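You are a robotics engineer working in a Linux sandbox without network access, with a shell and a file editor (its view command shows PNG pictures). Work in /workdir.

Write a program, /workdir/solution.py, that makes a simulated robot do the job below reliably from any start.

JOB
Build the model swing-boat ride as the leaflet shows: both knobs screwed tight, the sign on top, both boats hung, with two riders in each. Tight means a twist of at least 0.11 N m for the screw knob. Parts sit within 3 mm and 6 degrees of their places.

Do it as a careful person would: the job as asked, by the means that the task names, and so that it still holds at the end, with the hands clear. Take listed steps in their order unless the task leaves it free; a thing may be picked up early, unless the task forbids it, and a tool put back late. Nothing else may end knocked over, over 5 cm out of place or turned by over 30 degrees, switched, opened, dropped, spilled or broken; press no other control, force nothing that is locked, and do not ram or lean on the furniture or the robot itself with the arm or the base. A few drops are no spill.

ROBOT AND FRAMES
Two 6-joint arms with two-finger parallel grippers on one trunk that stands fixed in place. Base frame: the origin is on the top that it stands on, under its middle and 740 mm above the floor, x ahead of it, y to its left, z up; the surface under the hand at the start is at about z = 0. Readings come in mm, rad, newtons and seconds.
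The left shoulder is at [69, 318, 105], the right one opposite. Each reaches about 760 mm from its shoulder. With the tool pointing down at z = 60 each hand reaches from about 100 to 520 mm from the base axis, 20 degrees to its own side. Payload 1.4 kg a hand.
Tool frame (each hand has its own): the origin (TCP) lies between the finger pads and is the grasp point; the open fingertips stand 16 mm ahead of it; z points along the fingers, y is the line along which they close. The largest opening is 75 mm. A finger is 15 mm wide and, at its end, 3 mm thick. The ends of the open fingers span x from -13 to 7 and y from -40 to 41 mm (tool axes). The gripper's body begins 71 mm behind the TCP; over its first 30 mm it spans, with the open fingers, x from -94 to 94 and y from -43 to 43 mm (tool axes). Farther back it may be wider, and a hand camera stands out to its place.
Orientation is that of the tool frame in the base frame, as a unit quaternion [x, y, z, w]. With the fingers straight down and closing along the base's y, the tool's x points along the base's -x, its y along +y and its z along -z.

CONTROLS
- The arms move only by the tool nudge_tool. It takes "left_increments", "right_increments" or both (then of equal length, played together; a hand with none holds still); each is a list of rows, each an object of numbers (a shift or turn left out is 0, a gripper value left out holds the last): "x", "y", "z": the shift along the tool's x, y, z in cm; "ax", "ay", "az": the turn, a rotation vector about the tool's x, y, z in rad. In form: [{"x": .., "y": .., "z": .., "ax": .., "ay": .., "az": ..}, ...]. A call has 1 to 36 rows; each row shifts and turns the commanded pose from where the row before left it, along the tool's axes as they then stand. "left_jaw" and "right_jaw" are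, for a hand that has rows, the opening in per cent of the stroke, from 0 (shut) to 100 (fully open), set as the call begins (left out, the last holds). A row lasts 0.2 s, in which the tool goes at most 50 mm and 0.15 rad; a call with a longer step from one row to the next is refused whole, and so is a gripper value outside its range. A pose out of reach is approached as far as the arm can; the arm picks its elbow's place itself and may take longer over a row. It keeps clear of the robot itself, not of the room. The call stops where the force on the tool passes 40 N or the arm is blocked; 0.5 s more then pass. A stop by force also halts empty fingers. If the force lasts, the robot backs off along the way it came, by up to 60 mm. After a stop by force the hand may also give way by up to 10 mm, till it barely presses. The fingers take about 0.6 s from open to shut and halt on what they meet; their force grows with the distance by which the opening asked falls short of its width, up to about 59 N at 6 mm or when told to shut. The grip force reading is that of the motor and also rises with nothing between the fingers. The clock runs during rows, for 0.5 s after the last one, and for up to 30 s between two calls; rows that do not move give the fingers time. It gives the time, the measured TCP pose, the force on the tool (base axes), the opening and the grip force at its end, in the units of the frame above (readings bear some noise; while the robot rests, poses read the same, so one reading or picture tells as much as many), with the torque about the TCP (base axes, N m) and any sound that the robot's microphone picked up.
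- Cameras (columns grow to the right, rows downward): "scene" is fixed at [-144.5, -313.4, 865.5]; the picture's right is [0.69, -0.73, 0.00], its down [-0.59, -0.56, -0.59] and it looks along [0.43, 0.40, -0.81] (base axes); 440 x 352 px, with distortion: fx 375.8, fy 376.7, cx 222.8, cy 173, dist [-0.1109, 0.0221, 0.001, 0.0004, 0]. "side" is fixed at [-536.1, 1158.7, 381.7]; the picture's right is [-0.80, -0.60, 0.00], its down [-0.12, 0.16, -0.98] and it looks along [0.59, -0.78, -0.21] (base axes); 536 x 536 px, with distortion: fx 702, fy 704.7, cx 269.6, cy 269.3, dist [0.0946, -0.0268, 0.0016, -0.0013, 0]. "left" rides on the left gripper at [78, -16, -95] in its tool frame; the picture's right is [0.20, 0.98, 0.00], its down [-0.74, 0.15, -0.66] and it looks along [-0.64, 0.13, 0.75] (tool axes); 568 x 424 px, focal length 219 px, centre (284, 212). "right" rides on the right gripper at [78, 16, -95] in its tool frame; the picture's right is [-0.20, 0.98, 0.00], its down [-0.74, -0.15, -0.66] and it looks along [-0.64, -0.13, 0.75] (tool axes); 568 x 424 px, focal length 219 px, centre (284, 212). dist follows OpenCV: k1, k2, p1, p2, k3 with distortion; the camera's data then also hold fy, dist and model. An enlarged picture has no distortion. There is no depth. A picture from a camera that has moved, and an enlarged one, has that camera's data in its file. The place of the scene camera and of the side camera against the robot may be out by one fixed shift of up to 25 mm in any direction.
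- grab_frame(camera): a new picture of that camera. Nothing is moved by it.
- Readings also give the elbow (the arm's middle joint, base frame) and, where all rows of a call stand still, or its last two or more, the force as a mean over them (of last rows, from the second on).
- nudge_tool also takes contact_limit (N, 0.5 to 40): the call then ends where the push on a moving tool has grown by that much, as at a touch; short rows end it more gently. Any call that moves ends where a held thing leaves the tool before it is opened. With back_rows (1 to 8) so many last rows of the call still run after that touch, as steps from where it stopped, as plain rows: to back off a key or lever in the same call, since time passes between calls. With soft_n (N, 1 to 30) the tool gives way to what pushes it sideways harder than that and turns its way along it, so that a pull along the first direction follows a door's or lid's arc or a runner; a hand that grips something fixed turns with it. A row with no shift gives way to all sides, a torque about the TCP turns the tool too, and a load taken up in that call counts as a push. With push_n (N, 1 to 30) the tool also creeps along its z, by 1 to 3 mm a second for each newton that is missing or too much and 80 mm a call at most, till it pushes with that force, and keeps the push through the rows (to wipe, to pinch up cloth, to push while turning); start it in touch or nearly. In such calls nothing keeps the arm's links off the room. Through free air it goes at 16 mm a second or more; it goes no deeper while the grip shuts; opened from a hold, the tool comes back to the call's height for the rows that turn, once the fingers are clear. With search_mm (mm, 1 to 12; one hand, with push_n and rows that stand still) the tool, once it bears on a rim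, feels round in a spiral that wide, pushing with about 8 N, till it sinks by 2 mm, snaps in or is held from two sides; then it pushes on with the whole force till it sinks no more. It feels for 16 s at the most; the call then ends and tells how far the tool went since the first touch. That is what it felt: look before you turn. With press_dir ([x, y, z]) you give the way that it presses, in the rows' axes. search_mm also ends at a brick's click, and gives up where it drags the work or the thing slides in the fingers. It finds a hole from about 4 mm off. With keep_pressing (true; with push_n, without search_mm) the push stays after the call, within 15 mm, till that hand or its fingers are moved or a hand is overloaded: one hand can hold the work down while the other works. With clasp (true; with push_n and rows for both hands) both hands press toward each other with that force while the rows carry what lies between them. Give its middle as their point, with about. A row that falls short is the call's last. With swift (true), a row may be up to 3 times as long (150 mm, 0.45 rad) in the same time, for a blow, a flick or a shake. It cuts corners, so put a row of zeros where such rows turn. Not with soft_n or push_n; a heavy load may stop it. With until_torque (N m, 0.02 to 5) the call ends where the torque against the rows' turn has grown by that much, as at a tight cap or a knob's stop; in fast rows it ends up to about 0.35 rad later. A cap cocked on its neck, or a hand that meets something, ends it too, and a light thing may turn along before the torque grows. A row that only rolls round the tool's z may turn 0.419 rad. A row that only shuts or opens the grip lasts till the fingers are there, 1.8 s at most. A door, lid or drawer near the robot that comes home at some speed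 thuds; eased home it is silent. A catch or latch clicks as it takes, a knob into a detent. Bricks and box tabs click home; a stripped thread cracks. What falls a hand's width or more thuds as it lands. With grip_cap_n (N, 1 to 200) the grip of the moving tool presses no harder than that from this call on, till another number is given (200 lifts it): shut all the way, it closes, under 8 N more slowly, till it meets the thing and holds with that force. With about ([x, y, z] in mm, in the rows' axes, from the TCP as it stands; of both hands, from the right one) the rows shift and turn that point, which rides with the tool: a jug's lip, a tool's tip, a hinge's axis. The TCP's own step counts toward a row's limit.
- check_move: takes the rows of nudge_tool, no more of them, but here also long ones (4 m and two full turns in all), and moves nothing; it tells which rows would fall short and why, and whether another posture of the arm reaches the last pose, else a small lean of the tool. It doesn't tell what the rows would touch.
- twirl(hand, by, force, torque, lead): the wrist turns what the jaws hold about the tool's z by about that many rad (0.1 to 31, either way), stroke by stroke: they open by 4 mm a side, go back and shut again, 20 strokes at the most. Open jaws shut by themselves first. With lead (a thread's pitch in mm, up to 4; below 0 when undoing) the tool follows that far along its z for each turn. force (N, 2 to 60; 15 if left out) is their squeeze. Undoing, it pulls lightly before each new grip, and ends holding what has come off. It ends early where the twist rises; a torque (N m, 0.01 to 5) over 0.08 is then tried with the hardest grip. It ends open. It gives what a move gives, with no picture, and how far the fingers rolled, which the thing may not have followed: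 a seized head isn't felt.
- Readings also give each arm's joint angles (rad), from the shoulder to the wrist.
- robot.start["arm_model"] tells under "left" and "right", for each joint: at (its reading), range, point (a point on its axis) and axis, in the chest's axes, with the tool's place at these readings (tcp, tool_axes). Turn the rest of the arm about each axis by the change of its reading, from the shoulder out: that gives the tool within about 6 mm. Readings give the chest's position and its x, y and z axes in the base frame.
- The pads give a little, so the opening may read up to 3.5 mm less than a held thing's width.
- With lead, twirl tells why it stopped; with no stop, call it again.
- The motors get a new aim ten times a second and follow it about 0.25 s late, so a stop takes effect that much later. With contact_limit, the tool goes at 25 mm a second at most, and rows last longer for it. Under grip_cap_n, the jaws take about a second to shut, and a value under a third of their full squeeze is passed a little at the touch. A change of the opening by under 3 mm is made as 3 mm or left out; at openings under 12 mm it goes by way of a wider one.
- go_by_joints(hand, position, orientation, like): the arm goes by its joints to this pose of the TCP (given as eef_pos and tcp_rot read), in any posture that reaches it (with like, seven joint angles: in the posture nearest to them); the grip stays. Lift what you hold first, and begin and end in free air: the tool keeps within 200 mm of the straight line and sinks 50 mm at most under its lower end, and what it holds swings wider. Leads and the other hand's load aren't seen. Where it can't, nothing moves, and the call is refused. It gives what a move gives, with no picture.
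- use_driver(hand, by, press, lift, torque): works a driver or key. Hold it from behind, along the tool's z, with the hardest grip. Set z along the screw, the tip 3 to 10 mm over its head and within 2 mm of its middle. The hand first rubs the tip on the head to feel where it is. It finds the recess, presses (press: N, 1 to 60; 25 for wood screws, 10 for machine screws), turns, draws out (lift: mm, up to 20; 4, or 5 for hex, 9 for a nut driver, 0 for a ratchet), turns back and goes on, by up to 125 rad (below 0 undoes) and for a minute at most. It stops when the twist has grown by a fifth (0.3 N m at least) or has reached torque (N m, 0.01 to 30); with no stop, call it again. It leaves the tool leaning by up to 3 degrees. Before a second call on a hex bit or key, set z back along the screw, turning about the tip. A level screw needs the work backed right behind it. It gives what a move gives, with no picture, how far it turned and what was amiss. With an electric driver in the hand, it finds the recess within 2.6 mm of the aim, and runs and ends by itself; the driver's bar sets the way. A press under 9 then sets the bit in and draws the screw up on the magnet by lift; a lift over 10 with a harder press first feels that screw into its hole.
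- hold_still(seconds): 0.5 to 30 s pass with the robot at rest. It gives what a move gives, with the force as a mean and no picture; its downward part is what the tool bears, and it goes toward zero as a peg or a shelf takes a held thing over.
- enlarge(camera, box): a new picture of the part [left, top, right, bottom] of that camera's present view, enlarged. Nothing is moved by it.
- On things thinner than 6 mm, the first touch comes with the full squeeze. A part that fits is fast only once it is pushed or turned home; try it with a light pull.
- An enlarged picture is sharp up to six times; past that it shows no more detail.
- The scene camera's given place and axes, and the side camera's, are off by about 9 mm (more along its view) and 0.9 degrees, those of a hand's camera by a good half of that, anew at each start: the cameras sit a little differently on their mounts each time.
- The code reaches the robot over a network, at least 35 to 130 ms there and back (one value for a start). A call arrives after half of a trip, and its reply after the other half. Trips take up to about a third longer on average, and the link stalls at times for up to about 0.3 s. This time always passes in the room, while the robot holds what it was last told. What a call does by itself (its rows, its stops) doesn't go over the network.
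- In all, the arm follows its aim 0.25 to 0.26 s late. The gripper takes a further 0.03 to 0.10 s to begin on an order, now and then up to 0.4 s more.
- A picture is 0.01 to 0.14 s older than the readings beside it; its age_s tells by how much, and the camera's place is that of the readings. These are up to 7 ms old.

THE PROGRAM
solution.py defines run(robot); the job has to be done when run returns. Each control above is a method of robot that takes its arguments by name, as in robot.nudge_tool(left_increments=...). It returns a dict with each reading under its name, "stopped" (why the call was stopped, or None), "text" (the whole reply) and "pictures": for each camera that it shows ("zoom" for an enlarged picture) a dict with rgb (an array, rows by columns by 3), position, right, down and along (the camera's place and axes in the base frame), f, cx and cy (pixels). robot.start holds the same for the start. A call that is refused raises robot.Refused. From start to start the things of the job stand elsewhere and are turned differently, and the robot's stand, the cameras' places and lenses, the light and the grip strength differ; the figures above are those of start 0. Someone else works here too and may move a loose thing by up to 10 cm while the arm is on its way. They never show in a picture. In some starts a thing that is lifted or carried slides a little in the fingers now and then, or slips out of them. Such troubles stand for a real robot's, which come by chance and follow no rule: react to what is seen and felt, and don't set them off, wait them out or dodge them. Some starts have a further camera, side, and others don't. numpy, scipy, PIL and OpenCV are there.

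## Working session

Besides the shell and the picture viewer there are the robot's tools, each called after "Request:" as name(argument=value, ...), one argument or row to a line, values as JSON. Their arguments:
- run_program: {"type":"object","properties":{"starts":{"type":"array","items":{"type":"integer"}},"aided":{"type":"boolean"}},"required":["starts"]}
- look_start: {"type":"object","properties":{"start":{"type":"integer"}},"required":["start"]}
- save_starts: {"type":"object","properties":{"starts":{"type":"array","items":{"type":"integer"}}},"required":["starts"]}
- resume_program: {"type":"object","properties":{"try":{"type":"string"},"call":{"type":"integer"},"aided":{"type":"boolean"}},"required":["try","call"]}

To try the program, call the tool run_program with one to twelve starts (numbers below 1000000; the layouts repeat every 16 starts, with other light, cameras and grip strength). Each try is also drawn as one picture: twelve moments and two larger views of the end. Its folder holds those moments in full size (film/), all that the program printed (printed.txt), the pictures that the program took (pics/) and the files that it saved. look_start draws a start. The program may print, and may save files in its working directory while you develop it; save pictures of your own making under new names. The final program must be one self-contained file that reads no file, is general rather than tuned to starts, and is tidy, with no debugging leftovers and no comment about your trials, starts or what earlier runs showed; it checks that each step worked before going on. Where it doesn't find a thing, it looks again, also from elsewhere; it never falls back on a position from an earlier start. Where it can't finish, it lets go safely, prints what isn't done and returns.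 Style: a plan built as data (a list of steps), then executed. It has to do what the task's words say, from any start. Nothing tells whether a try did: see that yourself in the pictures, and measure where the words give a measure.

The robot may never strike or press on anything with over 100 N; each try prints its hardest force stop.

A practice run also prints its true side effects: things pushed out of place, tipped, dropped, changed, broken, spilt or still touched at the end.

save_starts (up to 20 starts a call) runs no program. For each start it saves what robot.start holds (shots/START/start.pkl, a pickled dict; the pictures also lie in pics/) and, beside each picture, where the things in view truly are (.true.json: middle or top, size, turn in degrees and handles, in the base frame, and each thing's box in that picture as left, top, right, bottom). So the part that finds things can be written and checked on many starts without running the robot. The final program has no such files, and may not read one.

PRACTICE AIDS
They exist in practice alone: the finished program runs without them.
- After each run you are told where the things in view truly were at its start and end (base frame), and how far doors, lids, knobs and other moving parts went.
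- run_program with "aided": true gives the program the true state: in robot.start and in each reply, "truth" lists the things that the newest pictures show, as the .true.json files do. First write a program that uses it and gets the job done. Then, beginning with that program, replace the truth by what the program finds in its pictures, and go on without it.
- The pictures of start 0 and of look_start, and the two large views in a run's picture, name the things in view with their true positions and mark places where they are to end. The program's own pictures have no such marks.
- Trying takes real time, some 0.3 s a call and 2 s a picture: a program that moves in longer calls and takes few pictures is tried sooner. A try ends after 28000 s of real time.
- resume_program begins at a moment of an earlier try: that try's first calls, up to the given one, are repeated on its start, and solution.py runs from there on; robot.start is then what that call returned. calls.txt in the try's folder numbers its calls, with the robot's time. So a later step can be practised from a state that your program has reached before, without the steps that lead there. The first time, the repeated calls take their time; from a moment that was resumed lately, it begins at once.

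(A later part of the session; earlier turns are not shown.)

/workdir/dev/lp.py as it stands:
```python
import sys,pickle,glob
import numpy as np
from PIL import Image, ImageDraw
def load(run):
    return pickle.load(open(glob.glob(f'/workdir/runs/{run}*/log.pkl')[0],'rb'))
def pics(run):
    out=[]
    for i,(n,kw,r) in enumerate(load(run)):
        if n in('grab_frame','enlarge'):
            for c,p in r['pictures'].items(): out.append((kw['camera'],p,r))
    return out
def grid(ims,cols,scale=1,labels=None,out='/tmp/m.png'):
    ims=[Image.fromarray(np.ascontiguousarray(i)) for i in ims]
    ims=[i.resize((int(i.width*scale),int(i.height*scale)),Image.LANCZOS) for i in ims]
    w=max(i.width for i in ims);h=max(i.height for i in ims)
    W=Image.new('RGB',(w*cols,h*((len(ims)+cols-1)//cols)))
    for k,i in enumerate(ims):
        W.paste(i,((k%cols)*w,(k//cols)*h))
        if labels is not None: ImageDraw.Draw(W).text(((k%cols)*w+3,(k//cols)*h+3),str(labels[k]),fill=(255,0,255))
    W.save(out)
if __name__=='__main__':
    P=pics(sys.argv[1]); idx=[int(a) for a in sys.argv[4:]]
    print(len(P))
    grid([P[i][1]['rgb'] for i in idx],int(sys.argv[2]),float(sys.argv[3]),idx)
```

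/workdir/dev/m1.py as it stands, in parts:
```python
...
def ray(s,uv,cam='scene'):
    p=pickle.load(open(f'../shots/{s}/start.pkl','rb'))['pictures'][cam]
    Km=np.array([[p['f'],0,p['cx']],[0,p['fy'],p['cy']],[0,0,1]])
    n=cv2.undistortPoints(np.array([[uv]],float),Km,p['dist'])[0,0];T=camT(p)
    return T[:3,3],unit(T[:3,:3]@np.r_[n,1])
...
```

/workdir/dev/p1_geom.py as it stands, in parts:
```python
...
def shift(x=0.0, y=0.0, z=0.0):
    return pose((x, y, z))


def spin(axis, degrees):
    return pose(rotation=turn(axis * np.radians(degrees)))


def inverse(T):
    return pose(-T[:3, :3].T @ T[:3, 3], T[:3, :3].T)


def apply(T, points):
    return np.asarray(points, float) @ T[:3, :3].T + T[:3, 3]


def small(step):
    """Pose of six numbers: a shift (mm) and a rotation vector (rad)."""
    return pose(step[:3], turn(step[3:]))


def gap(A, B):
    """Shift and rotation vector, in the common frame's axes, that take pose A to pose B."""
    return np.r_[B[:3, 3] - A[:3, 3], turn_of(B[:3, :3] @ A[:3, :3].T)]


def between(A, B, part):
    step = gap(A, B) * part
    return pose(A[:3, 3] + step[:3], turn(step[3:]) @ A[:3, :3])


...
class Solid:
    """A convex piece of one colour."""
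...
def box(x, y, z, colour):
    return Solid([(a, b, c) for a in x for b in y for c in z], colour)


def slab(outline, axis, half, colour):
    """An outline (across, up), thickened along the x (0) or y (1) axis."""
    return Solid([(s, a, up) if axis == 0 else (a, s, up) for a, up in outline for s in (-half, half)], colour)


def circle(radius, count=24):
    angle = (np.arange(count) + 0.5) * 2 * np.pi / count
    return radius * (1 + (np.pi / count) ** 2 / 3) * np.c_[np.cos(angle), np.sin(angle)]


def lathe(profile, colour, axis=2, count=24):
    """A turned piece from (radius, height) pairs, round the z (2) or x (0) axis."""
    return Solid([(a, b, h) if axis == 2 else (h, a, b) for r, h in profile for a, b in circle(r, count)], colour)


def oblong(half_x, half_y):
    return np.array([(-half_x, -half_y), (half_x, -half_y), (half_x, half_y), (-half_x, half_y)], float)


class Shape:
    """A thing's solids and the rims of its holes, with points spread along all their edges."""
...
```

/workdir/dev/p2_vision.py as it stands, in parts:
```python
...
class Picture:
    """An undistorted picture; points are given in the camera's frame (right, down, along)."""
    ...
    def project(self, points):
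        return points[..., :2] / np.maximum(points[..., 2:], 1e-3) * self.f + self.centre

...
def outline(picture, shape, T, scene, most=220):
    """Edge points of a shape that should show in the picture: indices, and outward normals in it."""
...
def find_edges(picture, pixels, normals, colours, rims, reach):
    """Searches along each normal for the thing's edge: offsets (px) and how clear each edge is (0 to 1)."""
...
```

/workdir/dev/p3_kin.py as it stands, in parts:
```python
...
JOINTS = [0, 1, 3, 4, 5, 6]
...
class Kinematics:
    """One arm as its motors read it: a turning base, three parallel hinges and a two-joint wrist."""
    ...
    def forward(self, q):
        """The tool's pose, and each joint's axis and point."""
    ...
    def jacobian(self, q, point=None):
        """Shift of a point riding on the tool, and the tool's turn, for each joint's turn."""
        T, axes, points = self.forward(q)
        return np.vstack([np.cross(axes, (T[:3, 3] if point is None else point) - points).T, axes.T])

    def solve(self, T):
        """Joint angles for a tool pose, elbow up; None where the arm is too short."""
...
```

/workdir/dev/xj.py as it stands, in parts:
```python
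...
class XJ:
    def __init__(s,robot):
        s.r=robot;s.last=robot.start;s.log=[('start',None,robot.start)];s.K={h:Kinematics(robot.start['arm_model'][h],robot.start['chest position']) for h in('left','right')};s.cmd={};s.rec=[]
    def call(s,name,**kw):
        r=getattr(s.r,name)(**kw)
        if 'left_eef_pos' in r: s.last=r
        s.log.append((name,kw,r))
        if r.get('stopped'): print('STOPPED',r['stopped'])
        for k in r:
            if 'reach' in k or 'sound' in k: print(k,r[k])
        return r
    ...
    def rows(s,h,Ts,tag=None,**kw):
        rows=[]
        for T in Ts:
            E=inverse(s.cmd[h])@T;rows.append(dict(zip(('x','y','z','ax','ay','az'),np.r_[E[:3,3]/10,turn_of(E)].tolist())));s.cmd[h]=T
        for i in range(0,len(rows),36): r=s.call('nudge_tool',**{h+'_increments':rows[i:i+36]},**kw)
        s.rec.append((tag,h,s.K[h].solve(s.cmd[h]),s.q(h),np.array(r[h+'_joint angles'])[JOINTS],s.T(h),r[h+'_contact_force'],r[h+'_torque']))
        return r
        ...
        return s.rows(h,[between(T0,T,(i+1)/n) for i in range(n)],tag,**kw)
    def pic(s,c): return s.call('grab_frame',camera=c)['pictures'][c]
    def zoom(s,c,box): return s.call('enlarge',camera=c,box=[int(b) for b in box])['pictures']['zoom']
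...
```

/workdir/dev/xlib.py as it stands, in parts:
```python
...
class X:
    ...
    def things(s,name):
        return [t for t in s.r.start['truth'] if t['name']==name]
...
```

```bash
cd /workdir/dev; python3 - <<'E'
import lp
ims=[]
for run in('008_start1','008_start8','008_start12'):
    P=lp.pics(run);print(len(P))
    ims+=[P[i][1]['rgb'] for i in(60,61,63)]
lp.grid(ims,3,.75)
E
```

```text
112
112
112
```

View /tmp/m.png

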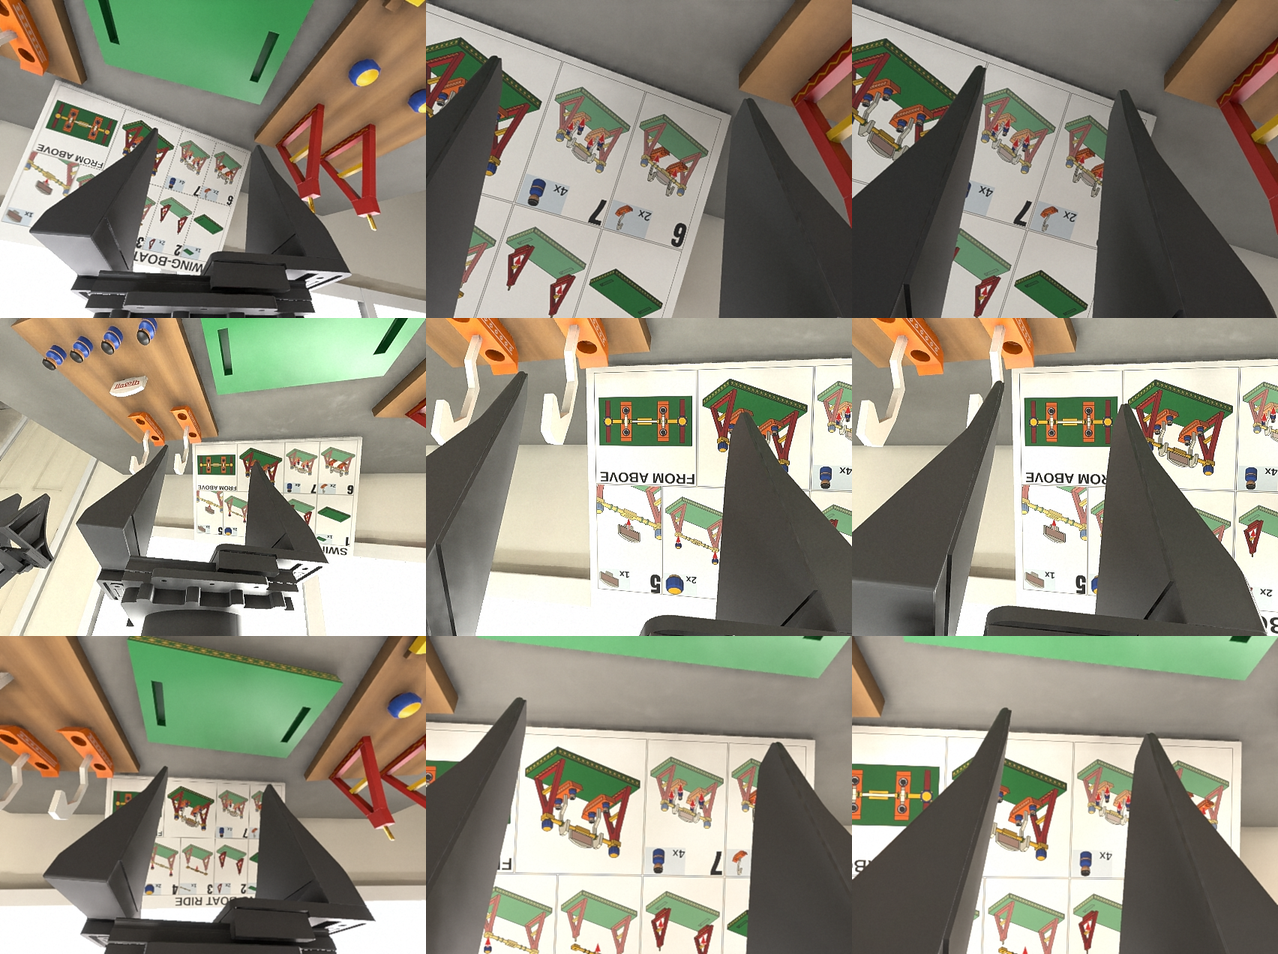

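```bash
cd /workdir/dev; cat > p4_parts.py <<'E'


# ---------------------------------------------------------------- the kit and the gripper (mm)

BASE_TOP, BOARD_TOP = 22.0, 20.0
SLOT_X, TENON_DEPTH = 100.0, 14.0
SHOULDER, STUD_TOP, BEAM_HALF = 135.0, 156.0, 6.0
TAB_DEPTH, HANGER_X, PIVOT = 11.0, 50.0, 110.0
DECK, SEAT_Y, SEAT_DEPTH = 21.8, 29.0, 15.0
SIDES = (-1, 1)


def mirrored(half_outline):
    return [(side * a, up) for side in SIDES for a, up in half_outline]


def kit_shapes():
    frame = [slab(mirrored([(56.3, 0), (52, 11.8)]), 0, 5.8, "red"),
             slab(mirrored([(14.3, 112), (11.8, SHOULDER)]), 0, 5.8, "red"),
             box((-5.8, 5.8), (-30, 30), (-TENON_DEPTH, 0), "tenon"),
             box((-3.7, 3.7), (-26, 26), (56.3, 64), "yellow"),
             lathe([(3, SHOULDER), (3, STUD_TOP - 1), (2, STUD_TOP)], "brass", count=12)]
    frame += [slab([(s * 52, 11.8), (s * 40.5, 11.8), (s * 2.8, 112), (s * 14.3, 112)], 0, 5.8, "red") for s in SIDES]
    beam = [box((-20, 20), (-9, 9), (-BEAM_HALF, BEAM_HALF), "yellow")]
    beam += [box((s * 88.2, s * 112), (-11, 11), (-BEAM_HALF, BEAM_HALF), "yellow") for s in SIDES]
    beam += [lathe([(5, s * 20), (5, s * 88.2)], "yellow", 0) for s in SIDES]
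    beam += [lathe([(7.8, s * x - 0.9), (7.8, s * x + 0.9)], "green", 0) for s in SIDES for x in (41.2, 59.2)]
    boat = [slab(mirrored([(28.2, 0), (43.9, 9), (49.1, DECK)]), 0, 14.8, "orange")]
    boat += [slab([(s * 43, DECK), (s * 49.1, DECK), (s * 51.8, 28.5)], 0, 14.8, "orange") for s in SIDES]
    boat += [slab(piece, 0, 3.8, "white") for piece in (
        [(-3, DECK), (3, DECK), (3, 48.7), (-3, 51.2)], [(3, 48.7), (-3, 51.2), (12, 71), (18.2, 69)],
        [(12, 71), (18.2, 69), (18.2, 103.5), (12, 103.5)],
        [(18.2, 103.5), (12, 103.5), (0, 117.2), (0, 135.4), (12.1, 131.4)],
        [(-17.9, 103.5), (-11, 103.5), (0, 117.2), (0, 135.4), (-12.1, 131.4)])]
    knob = [lathe([(12.9, 6.7), (13.1, 11.4), (13.1, 20.3), (10.1, 24.8)], "blue"),
            lathe([(10.1, 24.8), (5.5, 27.4), (1, 28.4)], "yellow"), lathe([(9, 0), (9, 6.7)], "brass")]
    rider = [lathe([(8.8, 0), (8.8, 19.4), (3.6, 23.5)], "blue"), lathe([(4, 23.5), (7, 28), (7, 33)], "skin"),
             lathe([(7.5, 33), (7.5, 36), (4, 38.5), (1, 39)], "dark")]
    sign = [slab(mirrored([(34, 0), (34, 26), (17.9, 32.9)]) + [(0, 36)], 1, 3, "white"),
            box((-12, 12), (-3, 3), (-TAB_DEPTH, 0), "tenon")]
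    return {
        "board": Shape([box((-120, 120), (-140, 140), (0, BOARD_TOP), "wood")]),
        "base": Shape([box((-125, 125), (-65, 65), (0, BASE_TOP), "green")],
                      [(0, oblong(6.35, 30.5) + [s * SLOT_X, 0], BASE_TOP) for s in SIDES]),
        "frame": Shape(frame),
        "beam": Shape(beam, [(0, oblong(12.6, 3.6), BEAM_HALF)]
                      + [(k + 1, circle(3.7, 16) + [s * SLOT_X, 0], BEAM_HALF) for k, s in enumerate(SIDES)]),
        "boat": Shape(boat, [(0, circle(9.5) + [0, s * SEAT_Y], DECK) for s in SIDES]),
        "knob": Shape(knob), "rider": Shape(rider), "sign": Shape(sign),
    }


def finger_shape(side):
    """One finger, its pad's face at y = 0; each cut gives z, the span in x and the thickness."""
    cuts = [(16, -5.5, 7, 2), (4, -16.5, 7.3, 5), (-7, -27, 7.5, 8.3), (-26, -47, 8, 15), (-48, -94, 8, 24), (-62, -94, 8, 29)]
    rings = [[(x, side * y, z) for x in (low, high) for y in (0, thick)] for z, low, high, thick in cuts]
    return Shape([Solid(a + b, "steel") for a, b in zip(rings, rings[1:])], spacing=4)


def palm_shape(camera_y):
    motor = Solid([(x - 44.5, y, z) for x, y in circle(33, 12) for z in (-87, -200)], "steel")
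    return Shape([box((-94, 8), (-45, 45), (-90, -60), "steel"), motor,
                  box((-20, 75), (camera_y - 14, camera_y + 14), (-132, -110), "steel"),
                  box((79, 102), (camera_y - 20, camera_y + 20), (-130, -94), "steel")], spacing=8)
E
cat > p5_track.py <<'E'


# ---------------------------------------------------------------- what the robot believes

def adjoint(T):
    """Takes a small shift and turn in T's own axes to the same motion in the outer frame."""
    A = np.zeros((6, 6))
    A[:3, :3] = A[3:, 3:] = T[:3, :3]
    A[:3, 3:] = np.cross(T[:3, 3], T[:3, :3].T).T
    return A


def spread(x=0.0, y=0.0, z=0.0, about_x=0.0, about_y=0.0, about_z=0.0):
    """Standard deviations of a pose, given in mm and degrees."""
    return np.r_[x, y, z, np.radians([about_x, about_y, about_z])]


class Body:
    """Something that rides on a parent (or the table); its pose's error is six entries of the world's state."""

    def __init__(self, world, kind, shape, parent, local, doubt):
        self.world, self.kind, self.shape, self.parent, self.local = world, kind, shape, parent, local
        self.slots = world.grow(doubt)
        world.bodies.append(self)

    @property
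    def pose(self):
        own = self.local @ small(self.world.state[self.slots])
        return own if self.parent is None else self.parent.pose @ own

    def motions(self):
        """How each entry of the state moves this body."""
        G = np.zeros((6, len(self.world.state))) if self.parent is None else self.parent.motions()
        G[:, self.slots] += adjoint(self.pose)
        return G

    def loosen(self, doubt, frame=None):
        """Adds doubt, given in the axes of a frame (the body's own if left out)."""
        A = np.diag(doubt) if frame is None else adjoint(inverse(self.pose) @ frame) * doubt
        self.world.doubt[self.slots, self.slots] += A @ A.T

    def put(self, parent, T, doubt, frame=None):
        """From now on the body rides on this parent; it stands at T."""
        self.parent, self.local = parent, T if parent is None else inverse(parent.pose) @ T
        self.world.doubt[self.slots, :] = self.world.doubt[:, self.slots] = 0
        self.loosen(doubt, frame)

    def rides_on(self, other):
        return self is other or (isinstance(self.parent, Body) and self.parent.rides_on(other)) or self.parent is other


class World:
    """Poses of all things and the errors of both arms, kept in one Kalman filter."""

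    def __init__(self):
        self.state, self.doubt, self.bodies = np.zeros(0), np.zeros((0, 0)), []

    def grow(self, doubt):
        slots = slice(len(self.state), len(self.state) + len(doubt))
        self.state, self.doubt = np.r_[self.state, np.zeros(len(doubt))], np.pad(self.doubt, (0, len(doubt)))
        self.doubt[slots, slots] = np.diag(np.square(doubt))
        return slots

    def scene(self, camera):
        view = inverse(camera)
        return [(body.shape, view @ body.pose) for body in self.bodies if body.shape]

    def levers(self, picture, camera, body, index, normals):
        """Edge points in the picture, and how far each moves along its normal for a small motion of the body."""
        C, points = camera.pose, apply(body.pose, body.shape.points[index])
        seen = apply(inverse(C), points)
        push = np.c_[normals, -np.sum(normals * seen[:, :2], 1) / seen[:, 2]] * picture.f / seen[:, 2:] @ C[:3, :3].T
        return picture.project(seen), np.c_[push, np.cross(points, push)], picture.f / seen[:, 2]

    def fit(self, camera, pictures, bodies):
        """Moves the state till the bodies' outlines lie on the pictures' edges; gives the new doubt and each body's match."""
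        prior, doubt, match = self.state.copy(), self.doubt, {}
        reaches, outlines = {}, {}
        for stage in range(7):
            scene, C = self.scene(camera.pose), inverse(camera.pose)
            sightings, last = [], stage > 0
            for picture, body in itertools.product(pictures, bodies):
                key = picture, body
                if reaches.get(key, np.inf) > 7:
                    outlines[key] = outline(picture, body.shape, C @ body.pose, scene)
                index, normals = outlines[key]
                if len(index) < 8:
                    reaches[key] = np.inf if stage < 2 else 0
                    continue
                G = body.motions() - camera.motions()
                pixels, levers, scale = self.levers(picture, camera, body, index, normals)
                wander = np.sqrt(np.percentile(np.sum(levers @ (G @ doubt @ G.T) * levers, 1), 80))
                reach = int(np.clip(max(3 * wander + 1, 0.4 * reaches.get(key, 0) % np.inf), 3, 45))
                reaches[key], last = reach, last and reach <= max(4, 0.8 * scale.mean())
                if reach > 1.2 * body.shape.radius * scale.mean():
                    continue
                colours = np.array([solid.colour for solid in body.shape.solids])[body.shape.owner[index]]
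                offsets, clear = find_edges(picture, pixels, normals, colours, body.shape.rim[index], reach)
                noise = np.hypot(max(0.4, reach / 7), 0.2 * scale)
                weight = clear * (clear > 0.25) * min(1, 30 / len(index)) / noise ** 2
                sightings.append((picture, body, index, normals, pixels + offsets[:, None] * normals, weight, noise, clear))
            for _ in range(3):
                information, pull, match = np.zeros_like(doubt), np.zeros_like(prior), {}
                for picture, body, index, normals, edges, weight, noise, clear in sightings:
                    G = body.motions() - camera.motions()
                    pixels, levers, scale = self.levers(picture, camera, body, index, normals)
                    miss = np.sum((edges - pixels) * normals, 1)
                    weighted = levers.T * weight / (1 + (miss / (2 * noise)) ** 2)
                    information += G.T @ (weighted @ levers) @ G
                    pull += G.T @ (weighted @ miss)
                    close = (clear > 0.25) & (abs(miss) < np.maximum(1.2, 0.7 * scale))
                    match[body] = np.add(match.get(body, (0, 0)), (close.sum(), len(close)))
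                doubt = np.linalg.solve(np.eye(len(prior)) + self.doubt @ information, self.doubt)
                self.state = prior + doubt @ (pull + information @ (self.state - prior))
            if last:
                break
        return (doubt + doubt.T) / 2, {body: good / count for body, (good, count) in match.items()}

    def absorb(self, doubt):
        self.doubt = doubt
        for body in self.bodies:
            body.local = body.local @ small(self.state[body.slots])
            self.state[body.slots] = 0
E
sed -i 's/0.4 \* reaches.get(key, 0) % np.inf/0.4 * reaches.get(key, 0)/; s/reaches\[key\] = np.inf if stage < 2 else 0/reaches[key] = 8 if stage < 2 else 0/' p5_track.py
cat > off.py <<'E'
import sys,pickle,time,json,glob;sys.path.insert(0,'/workdir/dev');import lp
for f in('p0_head','p1_geom','p2_vision','p3_kin','p4_parts','p5_track'): exec(compile(open(f'/workdir/dev/{f}.py').read(),f,'exec'))
from scipy.optimize import least_squares
np.set_printoptions(precision=2,suppress=True,linewidth=200)
def camT(p): return pose(p['position'],Rotation.from_matrix(np.c_[p['right'],p['down'],p['along']]).as_matrix())
def rT(r,h): return pose(r[h+'_eef_pos'],Rotation.from_quat(r[h+'_tcp_rot']).as_matrix())
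def overlay(pic,scene,scale=1):
    im=cv2.resize((pic.rgb*255).astype(np.uint8),None,fx=scale,fy=scale,interpolation=cv2.INTER_CUBIC)
    for sh,T in scene:
        if sh.solids[0].colour=='steel':
            P=apply(T,sh.points);P=P[P[:,2]>15]
        else: P=apply(T,sh.points[outline(pic,sh,T,scene,600)[0]])
        for q in (pic.project(P)+.5)*scale-.5: cv2.circle(im,tuple((q*16).round().clip(-1e6,1e6).astype(int).tolist()),12,(0,255,255) if sh.solids[0].colour!='green' else (255,0,255),-1,cv2.LINE_AA,4)
    return im
NAMES={'ride base':('base',0),'a-frame':('frame',20),'cross beam':('beam',34),'swing boat':('boat',20),'rider doll':('rider',20),'ride sign':('sign',20),'screw knob':('knob',20),'frame board':('board',0),'boat board':('board',0)}
E
cat > c1.py <<'E'
exec(open('/workdir/dev/off.py').read())
S=kit_shapes()
def run(name):
    log=lp.load(name);W=World();things=[]
    for t in log[0][2]['truth']:
        if t['name'] in NAMES:
            k,z=NAMES[t['name']];things.append(Body(W,k,S[k],None,shift(*t['centre'][:2],z)@spin(Z,t['yaw']),spread(.35,.35,.05,.02,.02,.3)))
    print(len(things))
    cam=Body(W,'cam',None,None,np.eye(4),spread())
    F=[Body(W,'f',finger_shape(s),cam,np.eye(4),spread()) for s in SIDES]
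    D=[];last=None;E={}
    for n,kw,r in log:
        if 'left_eef_pos' in r: last=r
        if n=='grab_frame' and last[kw['camera']+'_gripper_width']>70:
            h=kw['camera'];p=r['pictures'][h];D.append(dict(h=h,p=p,Tn=camT(p),Tr=rT(last,h),q=np.array(last[h+'_joint angles'])[JOINTS],w=np.r_[last[h+'_contact_force'],last[h+'_torque']]))
    for it in range(2):
        t0=time.time()
        for d in D:
            pic=Picture(d['p']);h=d['h']
            cam.put(None,d['T'] if it else d['Tn']@E.get(h,np.eye(4)),spread(2,2,2,.5,.5,.5) if it else spread(7,7,7,1.5,1.5,1.5) if h in E else spread(12,12,12,3,3,3))
            for f,s in zip(F,SIDES): f.local=inverse(d['Tn'])@d['Tr']@shift(0,s*37.5,0)
            doubt,m=W.fit(cam,[pic],things);W.absorb(doubt)
            d['T']=cam.pose;d['m']=np.mean(list(m.values())) if m else 0;d['cov']=doubt[cam.slots,cam.slots].copy()
            if d['m']>.6: E[h]=between(E[h],inverse(d['Tn'])@d['T'],.3) if h in E else inverse(d['Tn'])@d['T']
            if it and len(ims)<6 and d is D[(len(ims)*17)%len(D)]: ims.append(overlay(pic,W.scene(cam.pose)))
        print(name,it,round(time.time()-t0),np.array([d['m'] for d in D]))
    for d in D: del d['p']
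    pickle.dump((D,log[0][2]['arm_model'],[(t.kind,t.pose) for t in things]),open(f'/tmp/c_{name}.pkl','wb'))
ims=[]
for n in sys.argv[1:]: run(n)
lp.grid(ims,3,.8)
E
export OMP_NUM_THREADS=1; python3 c1.py 008_start1
```

```text
15
008_start1 0 17 [0.86 0.81 0.8  0.86 0.82 0.84 0.67 0.74 0.84 0.74 0.86 0.82 0.86 0.86 0.81 0.84 0.91 0.7  0.78 0.79 0.83 0.85 0.92 0.86 0.88 0.89 0.88 0.83 0.79 0.85 0.86 0.78 0.92 0.73 0.81 0.91 0.89 0.79 0.76
 0.83 0.87 0.9  0.75 0.89 0.85 0.78 0.88 0.78 0.82 0.89 0.87 0.87 0.81 0.87 0.85 0.87 0.88 0.73 0.83 0.84 0.93 0.73 0.65 0.75 0.74 0.72 0.78 0.7  0.71 0.81 0.75 0.65 0.76 0.76 0.78 0.73 0.78 0.69
 0.8  0.77 0.78 0.71 0.67 0.66 0.75 0.75 0.76 0.76 0.72 0.67 0.76 0.68 0.77 0.71 0.83 0.74 0.75 0.76 0.71 0.71 0.7  0.88]
008_start1 1 11 [0.88 0.81 0.81 0.86 0.84 0.84 0.66 0.75 0.82 0.75 0.88 0.84 0.87 0.87 0.83 0.84 0.91 0.7  0.78 0.79 0.83 0.85 0.92 0.85 0.89 0.9  0.89 0.84 0.8  0.85 0.87 0.79 0.92 0.72 0.82 0.9  0.9  0.8  0.77
 0.84 0.88 0.9  0.74 0.89 0.85 0.76 0.88 0.78 0.83 0.89 0.87 0.87 0.79 0.88 0.82 0.87 0.88 0.67 0.84 0.84 0.92 0.73 0.65 0.74 0.74 0.72 0.77 0.7  0.72 0.82 0.75 0.67 0.77 0.76 0.77 0.73 0.77 0.68
 0.8  0.77 0.78 0.72 0.67 0.68 0.75 0.74 0.74 0.74 0.72 0.67 0.75 0.67 0.78 0.72 0.83 0.74 0.77 0.75 0.71 0.7  0.71 0.87]
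```

```bash
cd /workdir/dev; export OMP_NUM_THREADS=1; (python3 c1.py 008_start12 | cut -c1-150 | grep start &  python3 c1.py 008_start8 | cut -c1-150 | grep start; wait); python3 c1.py 008_start8 >/dev/null
```

```text
008_start8 0 15 [0.79 0.8  0.82 0.79 0.86 0.61 0.76 0.71 0.76 0.88 0.84 0.74 0.78 0.75 0.83 0.62 0.78 0.71 0.83 0.83 0.87 0.87 0.88 0.77 0.83 0.85 0.7
008_start8 1 10 [0.8  0.81 0.81 0.79 0.86 0.61 0.77 0.7  0.75 0.88 0.84 0.75 0.78 0.75 0.81 0.62 0.78 0.68 0.83 0.83 0.86 0.86 0.87 0.78 0.84 0.86 0.7
008_start12 0 15 [0.9  0.84 0.66 0.56 0.82 0.39 0.64 0.8  0.65 0.74 0.85 0.83 0.79 0.67 0.83 0.69 0.63 0.85 0.65 0.79 0.84 0.63 0.78 0.69 0.75 0.8  0.
008_start12 1 10 [0.92 0.85 0.7  0.56 0.8  0.41 0.7  0.82 0.63 0.74 0.85 0.83 0.8  0.69 0.83 0.7  0.69 0.84 0.65 0.8  0.85 0.65 0.77 0.69 0.75 0.8  0.
```

View /tmp/m.png

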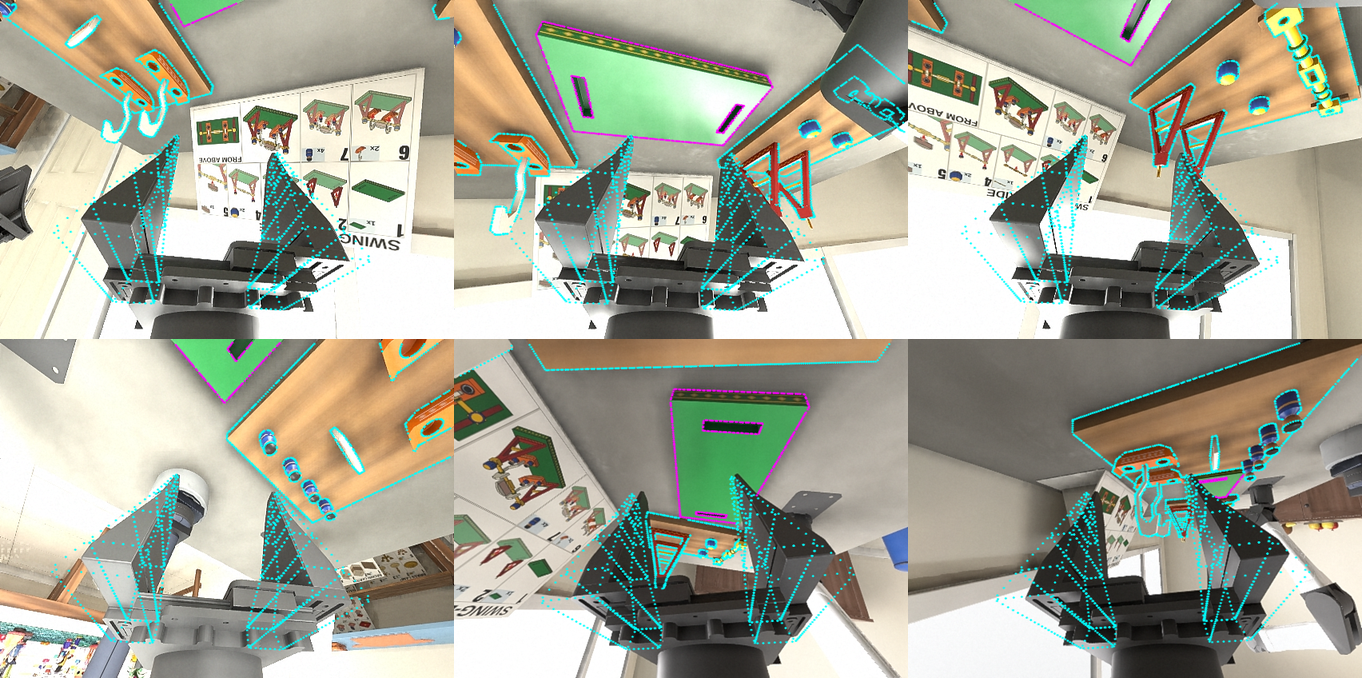

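```bash
cd /workdir/dev; cat > c2.py <<'E'
exec(open('/workdir/dev/off.py').read())
def data(name,h):
    D,am,_=pickle.load(open(f'/tmp/c_{name}.pkl','rb'));K=Kinematics(am[h],[0,.1,105.1])
    D=[d for d in D if d['h']==h]
    for i,d in enumerate(D):
        d['q']=K.solve(d['Tr']);T,ax,pt=K.forward(d['q']);d['tau']=K.jacobian(d['q']).T@np.r_[d['w'][:3]/1000,d['w'][3:]]
        m=[(pt[1]+pt[2])/2,(pt[2]+pt[3])/2,(pt[3]+pt[4])/2,apply(T,[-40,0,-90])];ms=[1.4,1.0,.4,.9]
        d['g']=np.array([sum(ms[k]*np.cross(m[k]-pt[j],-Z*9.81)@ax[j]/1000 for k in range(4) if k>=min(j-1,3)) for j in range(6)])
        d['dir']=np.sign(d['q']-D[i-1]['q']) if i else np.zeros(6)
    return K,[d for d in D if d['m']>.6 and np.sqrt(np.diag(d['cov'])[:3]).max()<1.2]
def fit(K,D,feats,show=True):
    n=12+sum(len(f[1]) for f in feats if f[0]!='base')+6
    def model(t,d):
        dq=t[:6].copy();k=18
        for f,js in feats:
            if f=='base': continue
            v=d[f] if f in d else {'sin':np.sin(d['q']),'cos':np.cos(d['q']),'sin2':np.sin(2*d['q']),'cos2':np.cos(2*d['q']),'sg':np.tanh(d['g']*10),'st':np.sign(d['tau'])}[f]
            dq[js]+=t[k:k+len(js)]*v[js];k+=len(js)
        return small(t[12:18]*[100,100,100,1,1,1])@K.forward(d['q']+dq)[0]@inverse(d['Tr'])@d['Tn']@small(t[6:12]*[100,100,100,1,1,1])
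    pr=np.r_[np.ones(12)*3,np.ones(6)*(3 if any(f[0]=='base' for f in feats) else 1e4),np.ones(n-18)*3]
    def err(t): return np.array([gap(model(t,d),d['T']) for d in D])
    r=least_squares(lambda t:np.r_[(err(t)*[1,1,1,400,400,400]).ravel(),t*pr],np.zeros(n),loss='soft_l1',max_nfev=8)
    e=err(r.x);e[:,3:]=np.degrees(e[:,3:])
    if show: print(len(D),'rms',e.std(0),'off',np.degrees(r.x[:6]),'eye',r.x[6:9]*100,np.degrees(r.x[9:12]),'base',r.x[12:15]*100,np.degrees(r.x[15:18]),'\n     ',np.degrees(r.x[18:]))
    return r.x,e
if __name__=='__main__':
  for name in('008_start1','008_start8'):
    for h in('left',):
        K,D=data(name,h);print(name,h)
        A=list(range(6))
        for feats in([],[('base',0)],[('g',[1,2,3,4])],[('dir',A)],[('g',[1,2,3,4]),('dir',A)],[('g',[1,2,3,4]),('dir',A),('q',A)],[('g',[1,2,3,4]),('dir',A),('q',A),('base',0)]):
            print(feats);fit(K,D,feats)
E
export OMP_NUM_THREADS=1; python3 c2.py
```

```text
008_start1 left
[]
61 rms [3.2  4.88 2.17 0.7  0.28 0.18] off [-0.82  1.64  0.85  0.4  -0.8   0.36] eye [0.36 0.5  1.15] [-0.    0.51 -0.44] base [0.01 0.   0.  ] [ 0.01  0.01 -0.56] 
      []
[('base', 0)]
61 rms [3.27 4.25 1.83 0.62 0.43 0.18] off [-0.99  1.23  0.69  0.85 -0.39  0.88] eye [0.19 0.69 0.86] [ 0.19  0.86 -0.66] base [0.93 0.26 0.22] [-0.35  0.04 -0.5 ] 
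      []
[('g', [1, 2, 3, 4])]
61 rms [3.44 4.06 1.89 0.63 0.39 0.18] off [-0.72  0.7   0.06  0.38 -0.45  0.65] eye [0.02 0.5  0.29] [ 0.2   0.51 -0.47] base [0.01 0.   0.  ] [-0.21 -0.12 -0.08] 
      [ 0.15  0.29  0.19 -0.06]
[('dir', [0, 1, 2, 3, 4, 5])]
61 rms [2.94 4.69 1.99 0.64 0.3  0.26] off [-0.82  1.66  0.84  0.4  -0.74  0.45] eye [0.33 0.49 1.13] [ 0.19  0.54 -0.5 ] base [0.01 0.   0.  ] [ 0.01 -0.03 -0.56] 
      [-0.31 -0.04  0.1  -0.02  0.14 -0.22]
[('g', [1, 2, 3, 4]), ('dir', [0, 1, 2, 3, 4, 5])]
61 rms [3.36 4.1  1.95 0.68 0.39 0.16] off [-0.72  0.63  0.06  0.33 -0.43  0.67] eye [0.01 0.44 0.26] [ 0.2   0.49 -0.51] base [0.01 0.   0.  ] [-0.17 -0.09 -0.07] 
      [ 0.25  0.27  0.16 -0.05 -0.19 -0.28  0.12  0.01  0.09 -0.12]
[('g', [1, 2, 3, 4]), ('dir', [0, 1, 2, 3, 4, 5]), ('q', [0, 1, 2, 3, 4, 5])]
61 rms [3.4  3.97 1.79 0.56 0.34 0.14] off [-0.77  0.51  0.04  0.21 -0.18  0.72] eye [0.04 0.34 0.24] [ 0.17  0.6  -0.5 ] base [0.01 0.   0.  ] [-0.12 -0.03 -0.03] 
      [ 0.22  0.22  0.13 -0.04 -0.09 -0.23  0.06 -0.03  0.08  0.05 -0.01 -0.3   0.15  0.26 -0.21 -0.14]
[('g', [1, 2, 3, 4]), ('dir', [0, 1, 2, 3, 4, 5]), ('q', [0, 1, 2, 3, 4, 5]), ('base', 0)]
61 rms [3.27 4.12 2.1  0.77 0.37 0.16] off [-0.71  0.54  0.02  0.23 -0.21  0.66] eye [0.02 0.39 0.28] [ 0.16  0.53 -0.46] base [0.48 0.18 0.23] [-0.1   0.17 -0.05] 
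      [ 0.24  0.13  0.14 -0.06 -0.18 -0.21  0.06  0.    0.11 -0.08 -0.01 -0.32  0.11  0.29 -0.23 -0.16]
008_start8 left
[]
61 rms [4.09 4.19 2.09 0.34 0.26 0.2 ] off [ 1.54 -0.9  -0.37 -1.49  1.   -0.81] eye [-0.19 -2.02 -3.29] [-0.29 -0.59  0.96] base [-0. -0. -0.] [ 0.   -0.97  0.02] 
      []
[('base', 0)]
61 rms [2.8  2.91 1.1  0.3  0.23 0.21] off [ 1.74 -0.21 -0.55 -1.87  0.59 -1.71] eye [ 1.45 -1.67 -2.31] [-0.08 -0.71  0.48] base [-1.71 -0.4  -1.06] [ 0.45 -1.35  1.12] 
      []
[('g', [1, 2, 3, 4])]
61 rms [4.16 4.39 1.92 0.41 0.33 0.22] off [ 1.6  -0.64 -0.08 -0.45  0.8  -1.52] eye [-0.12 -0.46 -0.25] [-0.24 -0.94  1.33] base [-0.01 -0.   -0.  ] [-0.22 -0.99  0.  ] 
      [ 0.06 -0.26 -0.17  0.06]
[('dir', [0, 1, 2, 3, 4, 5])]
61 rms [4.99 5.01 2.57 0.3  0.32 0.34] off [ 1.67 -1.3  -0.42 -1.04  1.58 -0.8 ] eye [-0.49 -0.96 -0.89] [-0.03 -0.73  0.96] base [-0. -0. -0.] [-0.07 -0.95  0.11] 
      [-0.34  0.13  0.09  0.03 -0.41 -0.26]
[('g', [1, 2, 3, 4]), ('dir', [0, 1, 2, 3, 4, 5])]
61 rms [4.23 4.2  2.25 0.37 0.32 0.35] off [ 1.6  -0.62 -0.07 -0.49  0.78 -1.47] eye [-0.12 -0.46 -0.19] [-0.23 -0.94  1.27] base [-0.01 -0.   -0.01] [-0.23 -0.93 -0.03] 
      [-0.02 -0.28 -0.18  0.05  0.16  0.26 -0.03 -0.09 -0.11  0.09]
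[('g', [1, 2, 3, 4]), ('dir', [0, 1, 2, 3, 4, 5]), ('q', [0, 1, 2, 3, 4, 5])]
61 rms [4.52 3.65 1.76 0.21 0.29 0.6 ] off [ 1.27 -0.67 -0.04 -0.33  0.48 -1.15] eye [-0.16 -0.43 -0.33] [-0.16 -0.73  1.07] base [-0.01 -0.   -0.  ] [-0.16 -0.85  0.19] 
      [ 0.02 -0.08 -0.13  0.1   0.15  0.13  0.01 -0.1  -0.26  0.04  0.9   0.44 -0.17 -0.47  0.57  0.25]
[('g', [1, 2, 3, 4]), ('dir', [0, 1, 2, 3, 4, 5]), ('q', [0, 1, 2, 3, 4, 5]), ('base', 0)]
61 rms [4.44 3.68 1.77 0.27 0.29 0.54] off [ 1.07 -0.65 -0.01 -0.35  0.39 -1.13] eye [-0.06 -0.48 -0.34] [-0.18 -0.71  0.97] base [-0.51  0.1  -0.38] [-0.13 -1.39 -0.15] 
      [ 0.04 -0.   -0.13  0.11  0.12  0.12  0.01 -0.1  -0.29  0.03  0.77  0.43 -0.15 -0.49  0.42  0.26]
```

```bash
cd /workdir/dev; python3 - <<'E'
s=open('c2.py').read()
a=s.index("    r=least_squares");b=s.index("    e=err(r.x)")
s=s[:a]+"""    class r: x=np.zeros(n)
    Wt=np.array([1,1,1,400,400,400]);e0=(err(r.x)*Wt).ravel()
    J=np.array([((err(np.eye(n)[k]*1e-5)*Wt).ravel()-e0)/1e-5 for k in range(n)]).T
    for it in range(6):
        e=(err(r.x)*Wt).ravel();w=1/np.sqrt(1+(e/1.5)**2)
        r.x=r.x-np.linalg.solve(J.T*w@J+np.diag(pr**2*25),J.T*w@e+pr**2*25*r.x)
"""+s[b:]
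open('c2.py','w').write(s)
E
export OMP_NUM_THREADS=1; python3 c2.py
```

```text
008_start1 left
[]
61 rms [2.45 5.26 2.53 0.59 0.24 0.18] off [-0.64  1.67 -0.24  1.67 -0.84  0.62] eye [ 1.84 -0.11  8.74] [-0.03  0.39 -0.27] base [0. 0. 0.] [-0. -0. -0.] 
      []
[('base', 0)]
61 rms [0.53 0.52 0.42 0.14 0.17 0.18] off [-2.25  0.52  0.21  3.26 -0.82  0.64] eye [ 1.17 -0.13  6.83] [ 0.02  0.9  -0.47] base [ 3.8   6.11 -5.07] [-0.02 -1.03 -2.18] 
      []
[('g', [1, 2, 3, 4])]
61 rms [2.47 5.25 2.35 0.58 0.26 0.18] off [-0.67  1.81 -3.21  2.02 -0.82  0.6 ] eye [ 1.77 -0.87  9.09] [-0.01  0.36 -0.3 ] base [0. 0. 0.] [-0. -0. -0.] 
      [-0.04  0.58 -0.4  -0.13]
[('dir', [0, 1, 2, 3, 4, 5])]
61 rms [2.38 5.16 2.41 0.6  0.24 0.13] off [-0.72  1.7  -0.3   1.69 -0.87  0.54] eye [ 1.67 -0.38  8.71] [ 0.    0.4  -0.31] base [0. 0. 0.] [-0. -0. -0.] 
      [-0.17 -0.08  0.03 -0.03  0.04 -0.02]
[('g', [1, 2, 3, 4]), ('dir', [0, 1, 2, 3, 4, 5])]
61 rms [2.38 5.16 2.36 0.6  0.25 0.13] off [-0.72  1.72 -3.27  1.93 -0.85  0.51] eye [ 1.54 -0.77  8.98] [ 0.01  0.4  -0.34] base [0. 0. 0.] [-0. -0. -0.] 
      [ 0.01  0.61 -0.33 -0.02 -0.17 -0.11  0.   -0.01  0.04 -0.02]
[('g', [1, 2, 3, 4]), ('dir', [0, 1, 2, 3, 4, 5]), ('q', [0, 1, 2, 3, 4, 5])]
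61 rms [2.32 5.01 2.22 0.58 0.27 0.15] off [-0.73  2.28 -4.18  1.57  0.91  0.5 ] eye [ 1.5  -0.85  9.05] [-0.    0.38 -0.35] base [0. 0. 0.] [-0. -0. -0.] 
      [-0.08  0.49 -0.1  -2.02 -0.14 -0.1  -0.03 -0.02  0.03  0.03 -0.1   1.04  0.73  0.24 -1.12 -0.09]
[('g', [1, 2, 3, 4]), ('dir', [0, 1, 2, 3, 4, 5]), ('q', [0, 1, 2, 3, 4, 5]), ('base', 0)]
61 rms [0.47 0.31 0.4  0.09 0.11 0.09] off [-2.34  0.76 -0.5   2.22 -2.56  0.31] eye [ 0.49 -1.3   7.76] [-0.09  1.07 -0.69] base [ 3.87  6.13 -1.33] [-0.02 -1.09 -2.2 ] 
      [-0.01  0.18  0.64  2.39 -0.14 -0.06 -0.02 -0.02 -0.07 -0.04  0.06  0.82  0.25  0.24  1.09 -0.03]
008_start8 left
[]
61 rms [3.56 5.12 2.51 0.51 0.44 0.25] off [ 2.97 -1.54 -0.15 -1.76  1.94 -2.23] eye [-4.66 -1.46 -8.23] [-0.08  1.37 -0.56] base [-0. -0. -0.] [ 0. -0.  0.] 
      []
[('base', 0)]
61 rms [0.82 0.69 0.58 0.26 0.21 0.2 ] off [ 2.63  0.58 -0.1  -3.45  0.92 -2.26] eye [ 2.5   3.3  -8.77] [ 0.08 -0.33  0.15] base [-2.98 -1.63 -3.11] [ 0.31 -1.1   1.94] 
      []
[('g', [1, 2, 3, 4])]
61 rms [2.94 4.9  2.09 0.5  0.36 0.25] off [ 3.01 -2.55  2.49 -2.47  1.86 -2.21] eye [-4.62  1.9  -9.21] [-0.14  1.45 -0.46] base [-0. -0. -0.] [ 0. -0.  0.] 
      [ 0.25 -0.35  0.21  1.  ]
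[('dir', [0, 1, 2, 3, 4, 5])]
61 rms [3.32 5.24 2.43 0.51 0.39 0.19] off [ 2.94 -1.6   0.06 -1.89  1.96 -2.07] eye [-4.47 -0.89 -8.46] [-0.17  1.24 -0.45] base [-0. -0. -0.] [ 0. -0.  0.] 
      [-0.08  0.2   0.06  0.1  -0.2  -0.08]
[('g', [1, 2, 3, 4]), ('dir', [0, 1, 2, 3, 4, 5])]
61 rms [2.91 5.   2.12 0.5  0.35 0.2 ] off [ 3.   -2.56  2.51 -2.51  1.88 -2.03] eye [-4.31  1.85 -9.33] [-0.1   1.34 -0.33] base [-0. -0. -0.] [ 0. -0.  0.] 
      [ 0.25 -0.35  0.25  0.52 -0.08  0.01  0.05  0.03 -0.11 -0.08]
[('g', [1, 2, 3, 4]), ('dir', [0, 1, 2, 3, 4, 5]), ('q', [0, 1, 2, 3, 4, 5])]
61 rms [2.76 4.94 2.32 0.5  0.34 0.22] off [ 2.86 -2.13  0.52 -4.15  2.08 -2.06] eye [-4.6   2.13 -9.34] [-0.09  1.36 -0.36] base [-0. -0. -0.] [ 0. -0.  0.] 
      [ 0.2  -0.24  0.74  0.18 -0.11 -0.    0.03  0.   -0.13 -0.07  0.21  1.08  0.8   1.05 -0.12 -0.02]
[('g', [1, 2, 3, 4]), ('dir', [0, 1, 2, 3, 4, 5]), ('q', [0, 1, 2, 3, 4, 5]), ('base', 0)]
61 rms [0.82 0.56 0.58 0.18 0.15 0.11] off [ 2.6   1.54 -1.26 -4.16 -1.21 -1.82] eye [ 3.18  2.5  -7.92] [-0.04 -0.59  0.51] base [-3.   -2.05  0.29] [ 0.17 -1.13  1.85] 
      [-0.17  0.22  0.36  3.05 -0.11 -0.04 -0.02 -0.02 -0.1  -0.04  0.02  2.14  0.33  0.23  1.42 -0.05]
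```

```bash
cd /workdir/dev; cat > c3.py <<'E'
__name__='x';exec(open('/workdir/dev/c2.py').read())
A=list(range(6))
for name in('008_start1','008_start8','008_start12'):
    for h in('left','right'):
        K,D=data(name,h);print(name,h)
        for feats in([('base',0),('dir',A)],[('base',0),('dir',A),('g',[1,2,3,4])]):
            x,e=fit(K,D,feats)
        print('      mad',1.48*np.median(abs(e),0))
E
export OMP_NUM_THREADS=1; python3 c3.py
```

```text
008_start1 left
61 rms [0.55 0.41 0.44 0.1  0.16 0.1 ] off [-2.28  0.58  0.15  3.33 -0.83  0.46] eye [ 0.8  -0.38  7.09] [-0.05  1.02 -0.61] base [ 3.83  6.15 -5.1 ] [-0.01 -1.07 -2.19] 
      [-0.12  0.02 -0.01 -0.05 -0.11 -0.05]
61 rms [0.48 0.34 0.44 0.09 0.11 0.1 ] off [-2.33  0.32  0.1   2.69 -0.85  0.32] eye [ 0.53 -1.13  7.73] [-0.13  1.06 -0.69] base [ 3.85  6.12 -1.96] [-0.02 -1.1  -2.2 ] 
      [-0.12 -0.06 -0.01 -0.02 -0.07 -0.05  0.08  0.14  0.51  0.58]
      mad [0.44 0.27 0.4  0.09 0.08 0.07]
008_start1 right
41 rms [0.55 0.46 0.45 0.07 0.14 0.05] off [ 0.84  0.31  0.94 -2.19 -0.47  0.47] eye [ 1.26 -3.69  3.02] [-0.38  0.03 -0.52] base [-0.62 -2.38  0.78] [-0.19 -0.78 -1.04] 
      [-0.16  0.03 -0.01 -0.05 -0.09 -0.07]
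41 rms [0.48 0.38 0.46 0.04 0.09 0.04] off [ 0.78  0.18  1.18 -2.4  -0.43  0.56] eye [ 1.11 -4.45  3.86] [-0.46  0.09 -0.6 ] base [-0.66 -1.72  2.96] [ 0.04 -0.88 -0.94] 
      [-0.16 -0.01  0.01 -0.02 -0.07 -0.06  0.05 -0.02  0.44  0.85]
      mad [0.52 0.37 0.41 0.05 0.1  0.05]
008_start8 left
61 rms [0.82 0.71 0.61 0.23 0.2  0.12] off [ 2.67  0.65 -0.12 -3.41  1.01 -2.26] eye [ 2.42  3.17 -8.62] [-0.03 -0.31  0.13] base [-3.03 -1.78 -2.7 ] [ 0.24 -1.11  1.92] 
      [-0.1   0.03 -0.   -0.02 -0.17 -0.05]
61 rms [0.82 0.64 0.65 0.18 0.16 0.11] off [ 2.61  0.23  0.27 -3.81  1.01 -1.88] eye [ 3.11  3.04 -8.2 ] [-0.08 -0.53  0.47] base [-3.04 -2.24 -0.13] [ 0.16 -1.12  1.84] 
      [-0.11 -0.03 -0.01 -0.02 -0.1  -0.06  0.09  0.04  0.21  0.65]
      mad [0.66 0.57 0.71 0.13 0.13 0.1 ]
008_start8 right
39 rms [0.74 0.7  0.67 0.15 0.18 0.11] off [-2.17  0.81  0.21  2.99  0.75 -1.76] eye [ -5.64   5.78 -12.49] [ 0.37 -0.45  0.76] base [ 2.13  1.73 -7.81] [-0.36 -1.31  2.08] 
      [-0.13  0.03 -0.02 -0.04 -0.08 -0.06]
39 rms [0.68 0.57 0.67 0.08 0.15 0.1 ] off [-2.2   0.6  -0.17  2.97  0.86 -1.74] eye [ -5.49   5.04 -11.61] [ 0.25 -0.41  0.73] base [ 2.    2.65 -5.8 ] [-0.12 -1.3   2.15] 
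      [-0.14 -0.02  0.01 -0.02 -0.07 -0.05  0.06  0.09  0.34  1.13]
      mad [0.39 0.59 0.52 0.08 0.06 0.06]
008_start12 left
57 rms [1.1  0.54 0.65 0.13 0.18 0.12] off [-0.9   0.88 -0.1   0.98 -0.12  0.38] eye [-1.48 -1.34  9.83] [ 0.21 -0.75  0.74] base [ 1.26  1.19 -6.17] [ 0.03 -1.45 -0.87] 
      [-0.14  0.01 -0.04 -0.08 -0.11 -0.06]
57 rms [1.06 0.51 0.63 0.11 0.14 0.11] off [-0.95  0.61  0.53  0.48 -0.1   0.47] eye [-1.38 -2.01 10.54] [ 0.08 -0.82  0.83] base [ 1.25  0.86 -2.93] [-0.05 -1.49 -0.91] 
      [-0.14 -0.04 -0.01 -0.04 -0.05 -0.06  0.06 -0.01  0.43  0.86]
      mad [0.53 0.27 0.42 0.07 0.06 0.09]
008_start12 right
41 rms [0.83 0.53 0.69 0.13 0.1  0.1 ] off [-0.67  0.44  0.3   0.42 -2.22  1.13] eye [  1.21  -2.89 -10.87] [ 0.03 -0.51  0.78] base [ 1.76 -6.82 -2.51] [-0.12 -0.81  0.01] 
      [-0.15  0.02 -0.   -0.03 -0.11 -0.04]
41 rms [0.78 0.41 0.59 0.08 0.08 0.09] off [-0.68  0.12 -0.21  0.4  -2.08  1.3 ] eye [  0.96  -3.63 -10.01] [-0.06 -0.39  0.63] base [ 1.64 -6.   -0.45] [ 0.06 -0.75  0.07] 
      [-0.15 -0.02  0.   -0.01 -0.08 -0.04  0.06  0.13  0.19  0.87]
      mad [0.49 0.37 0.34 0.05 0.08 0.05]
```

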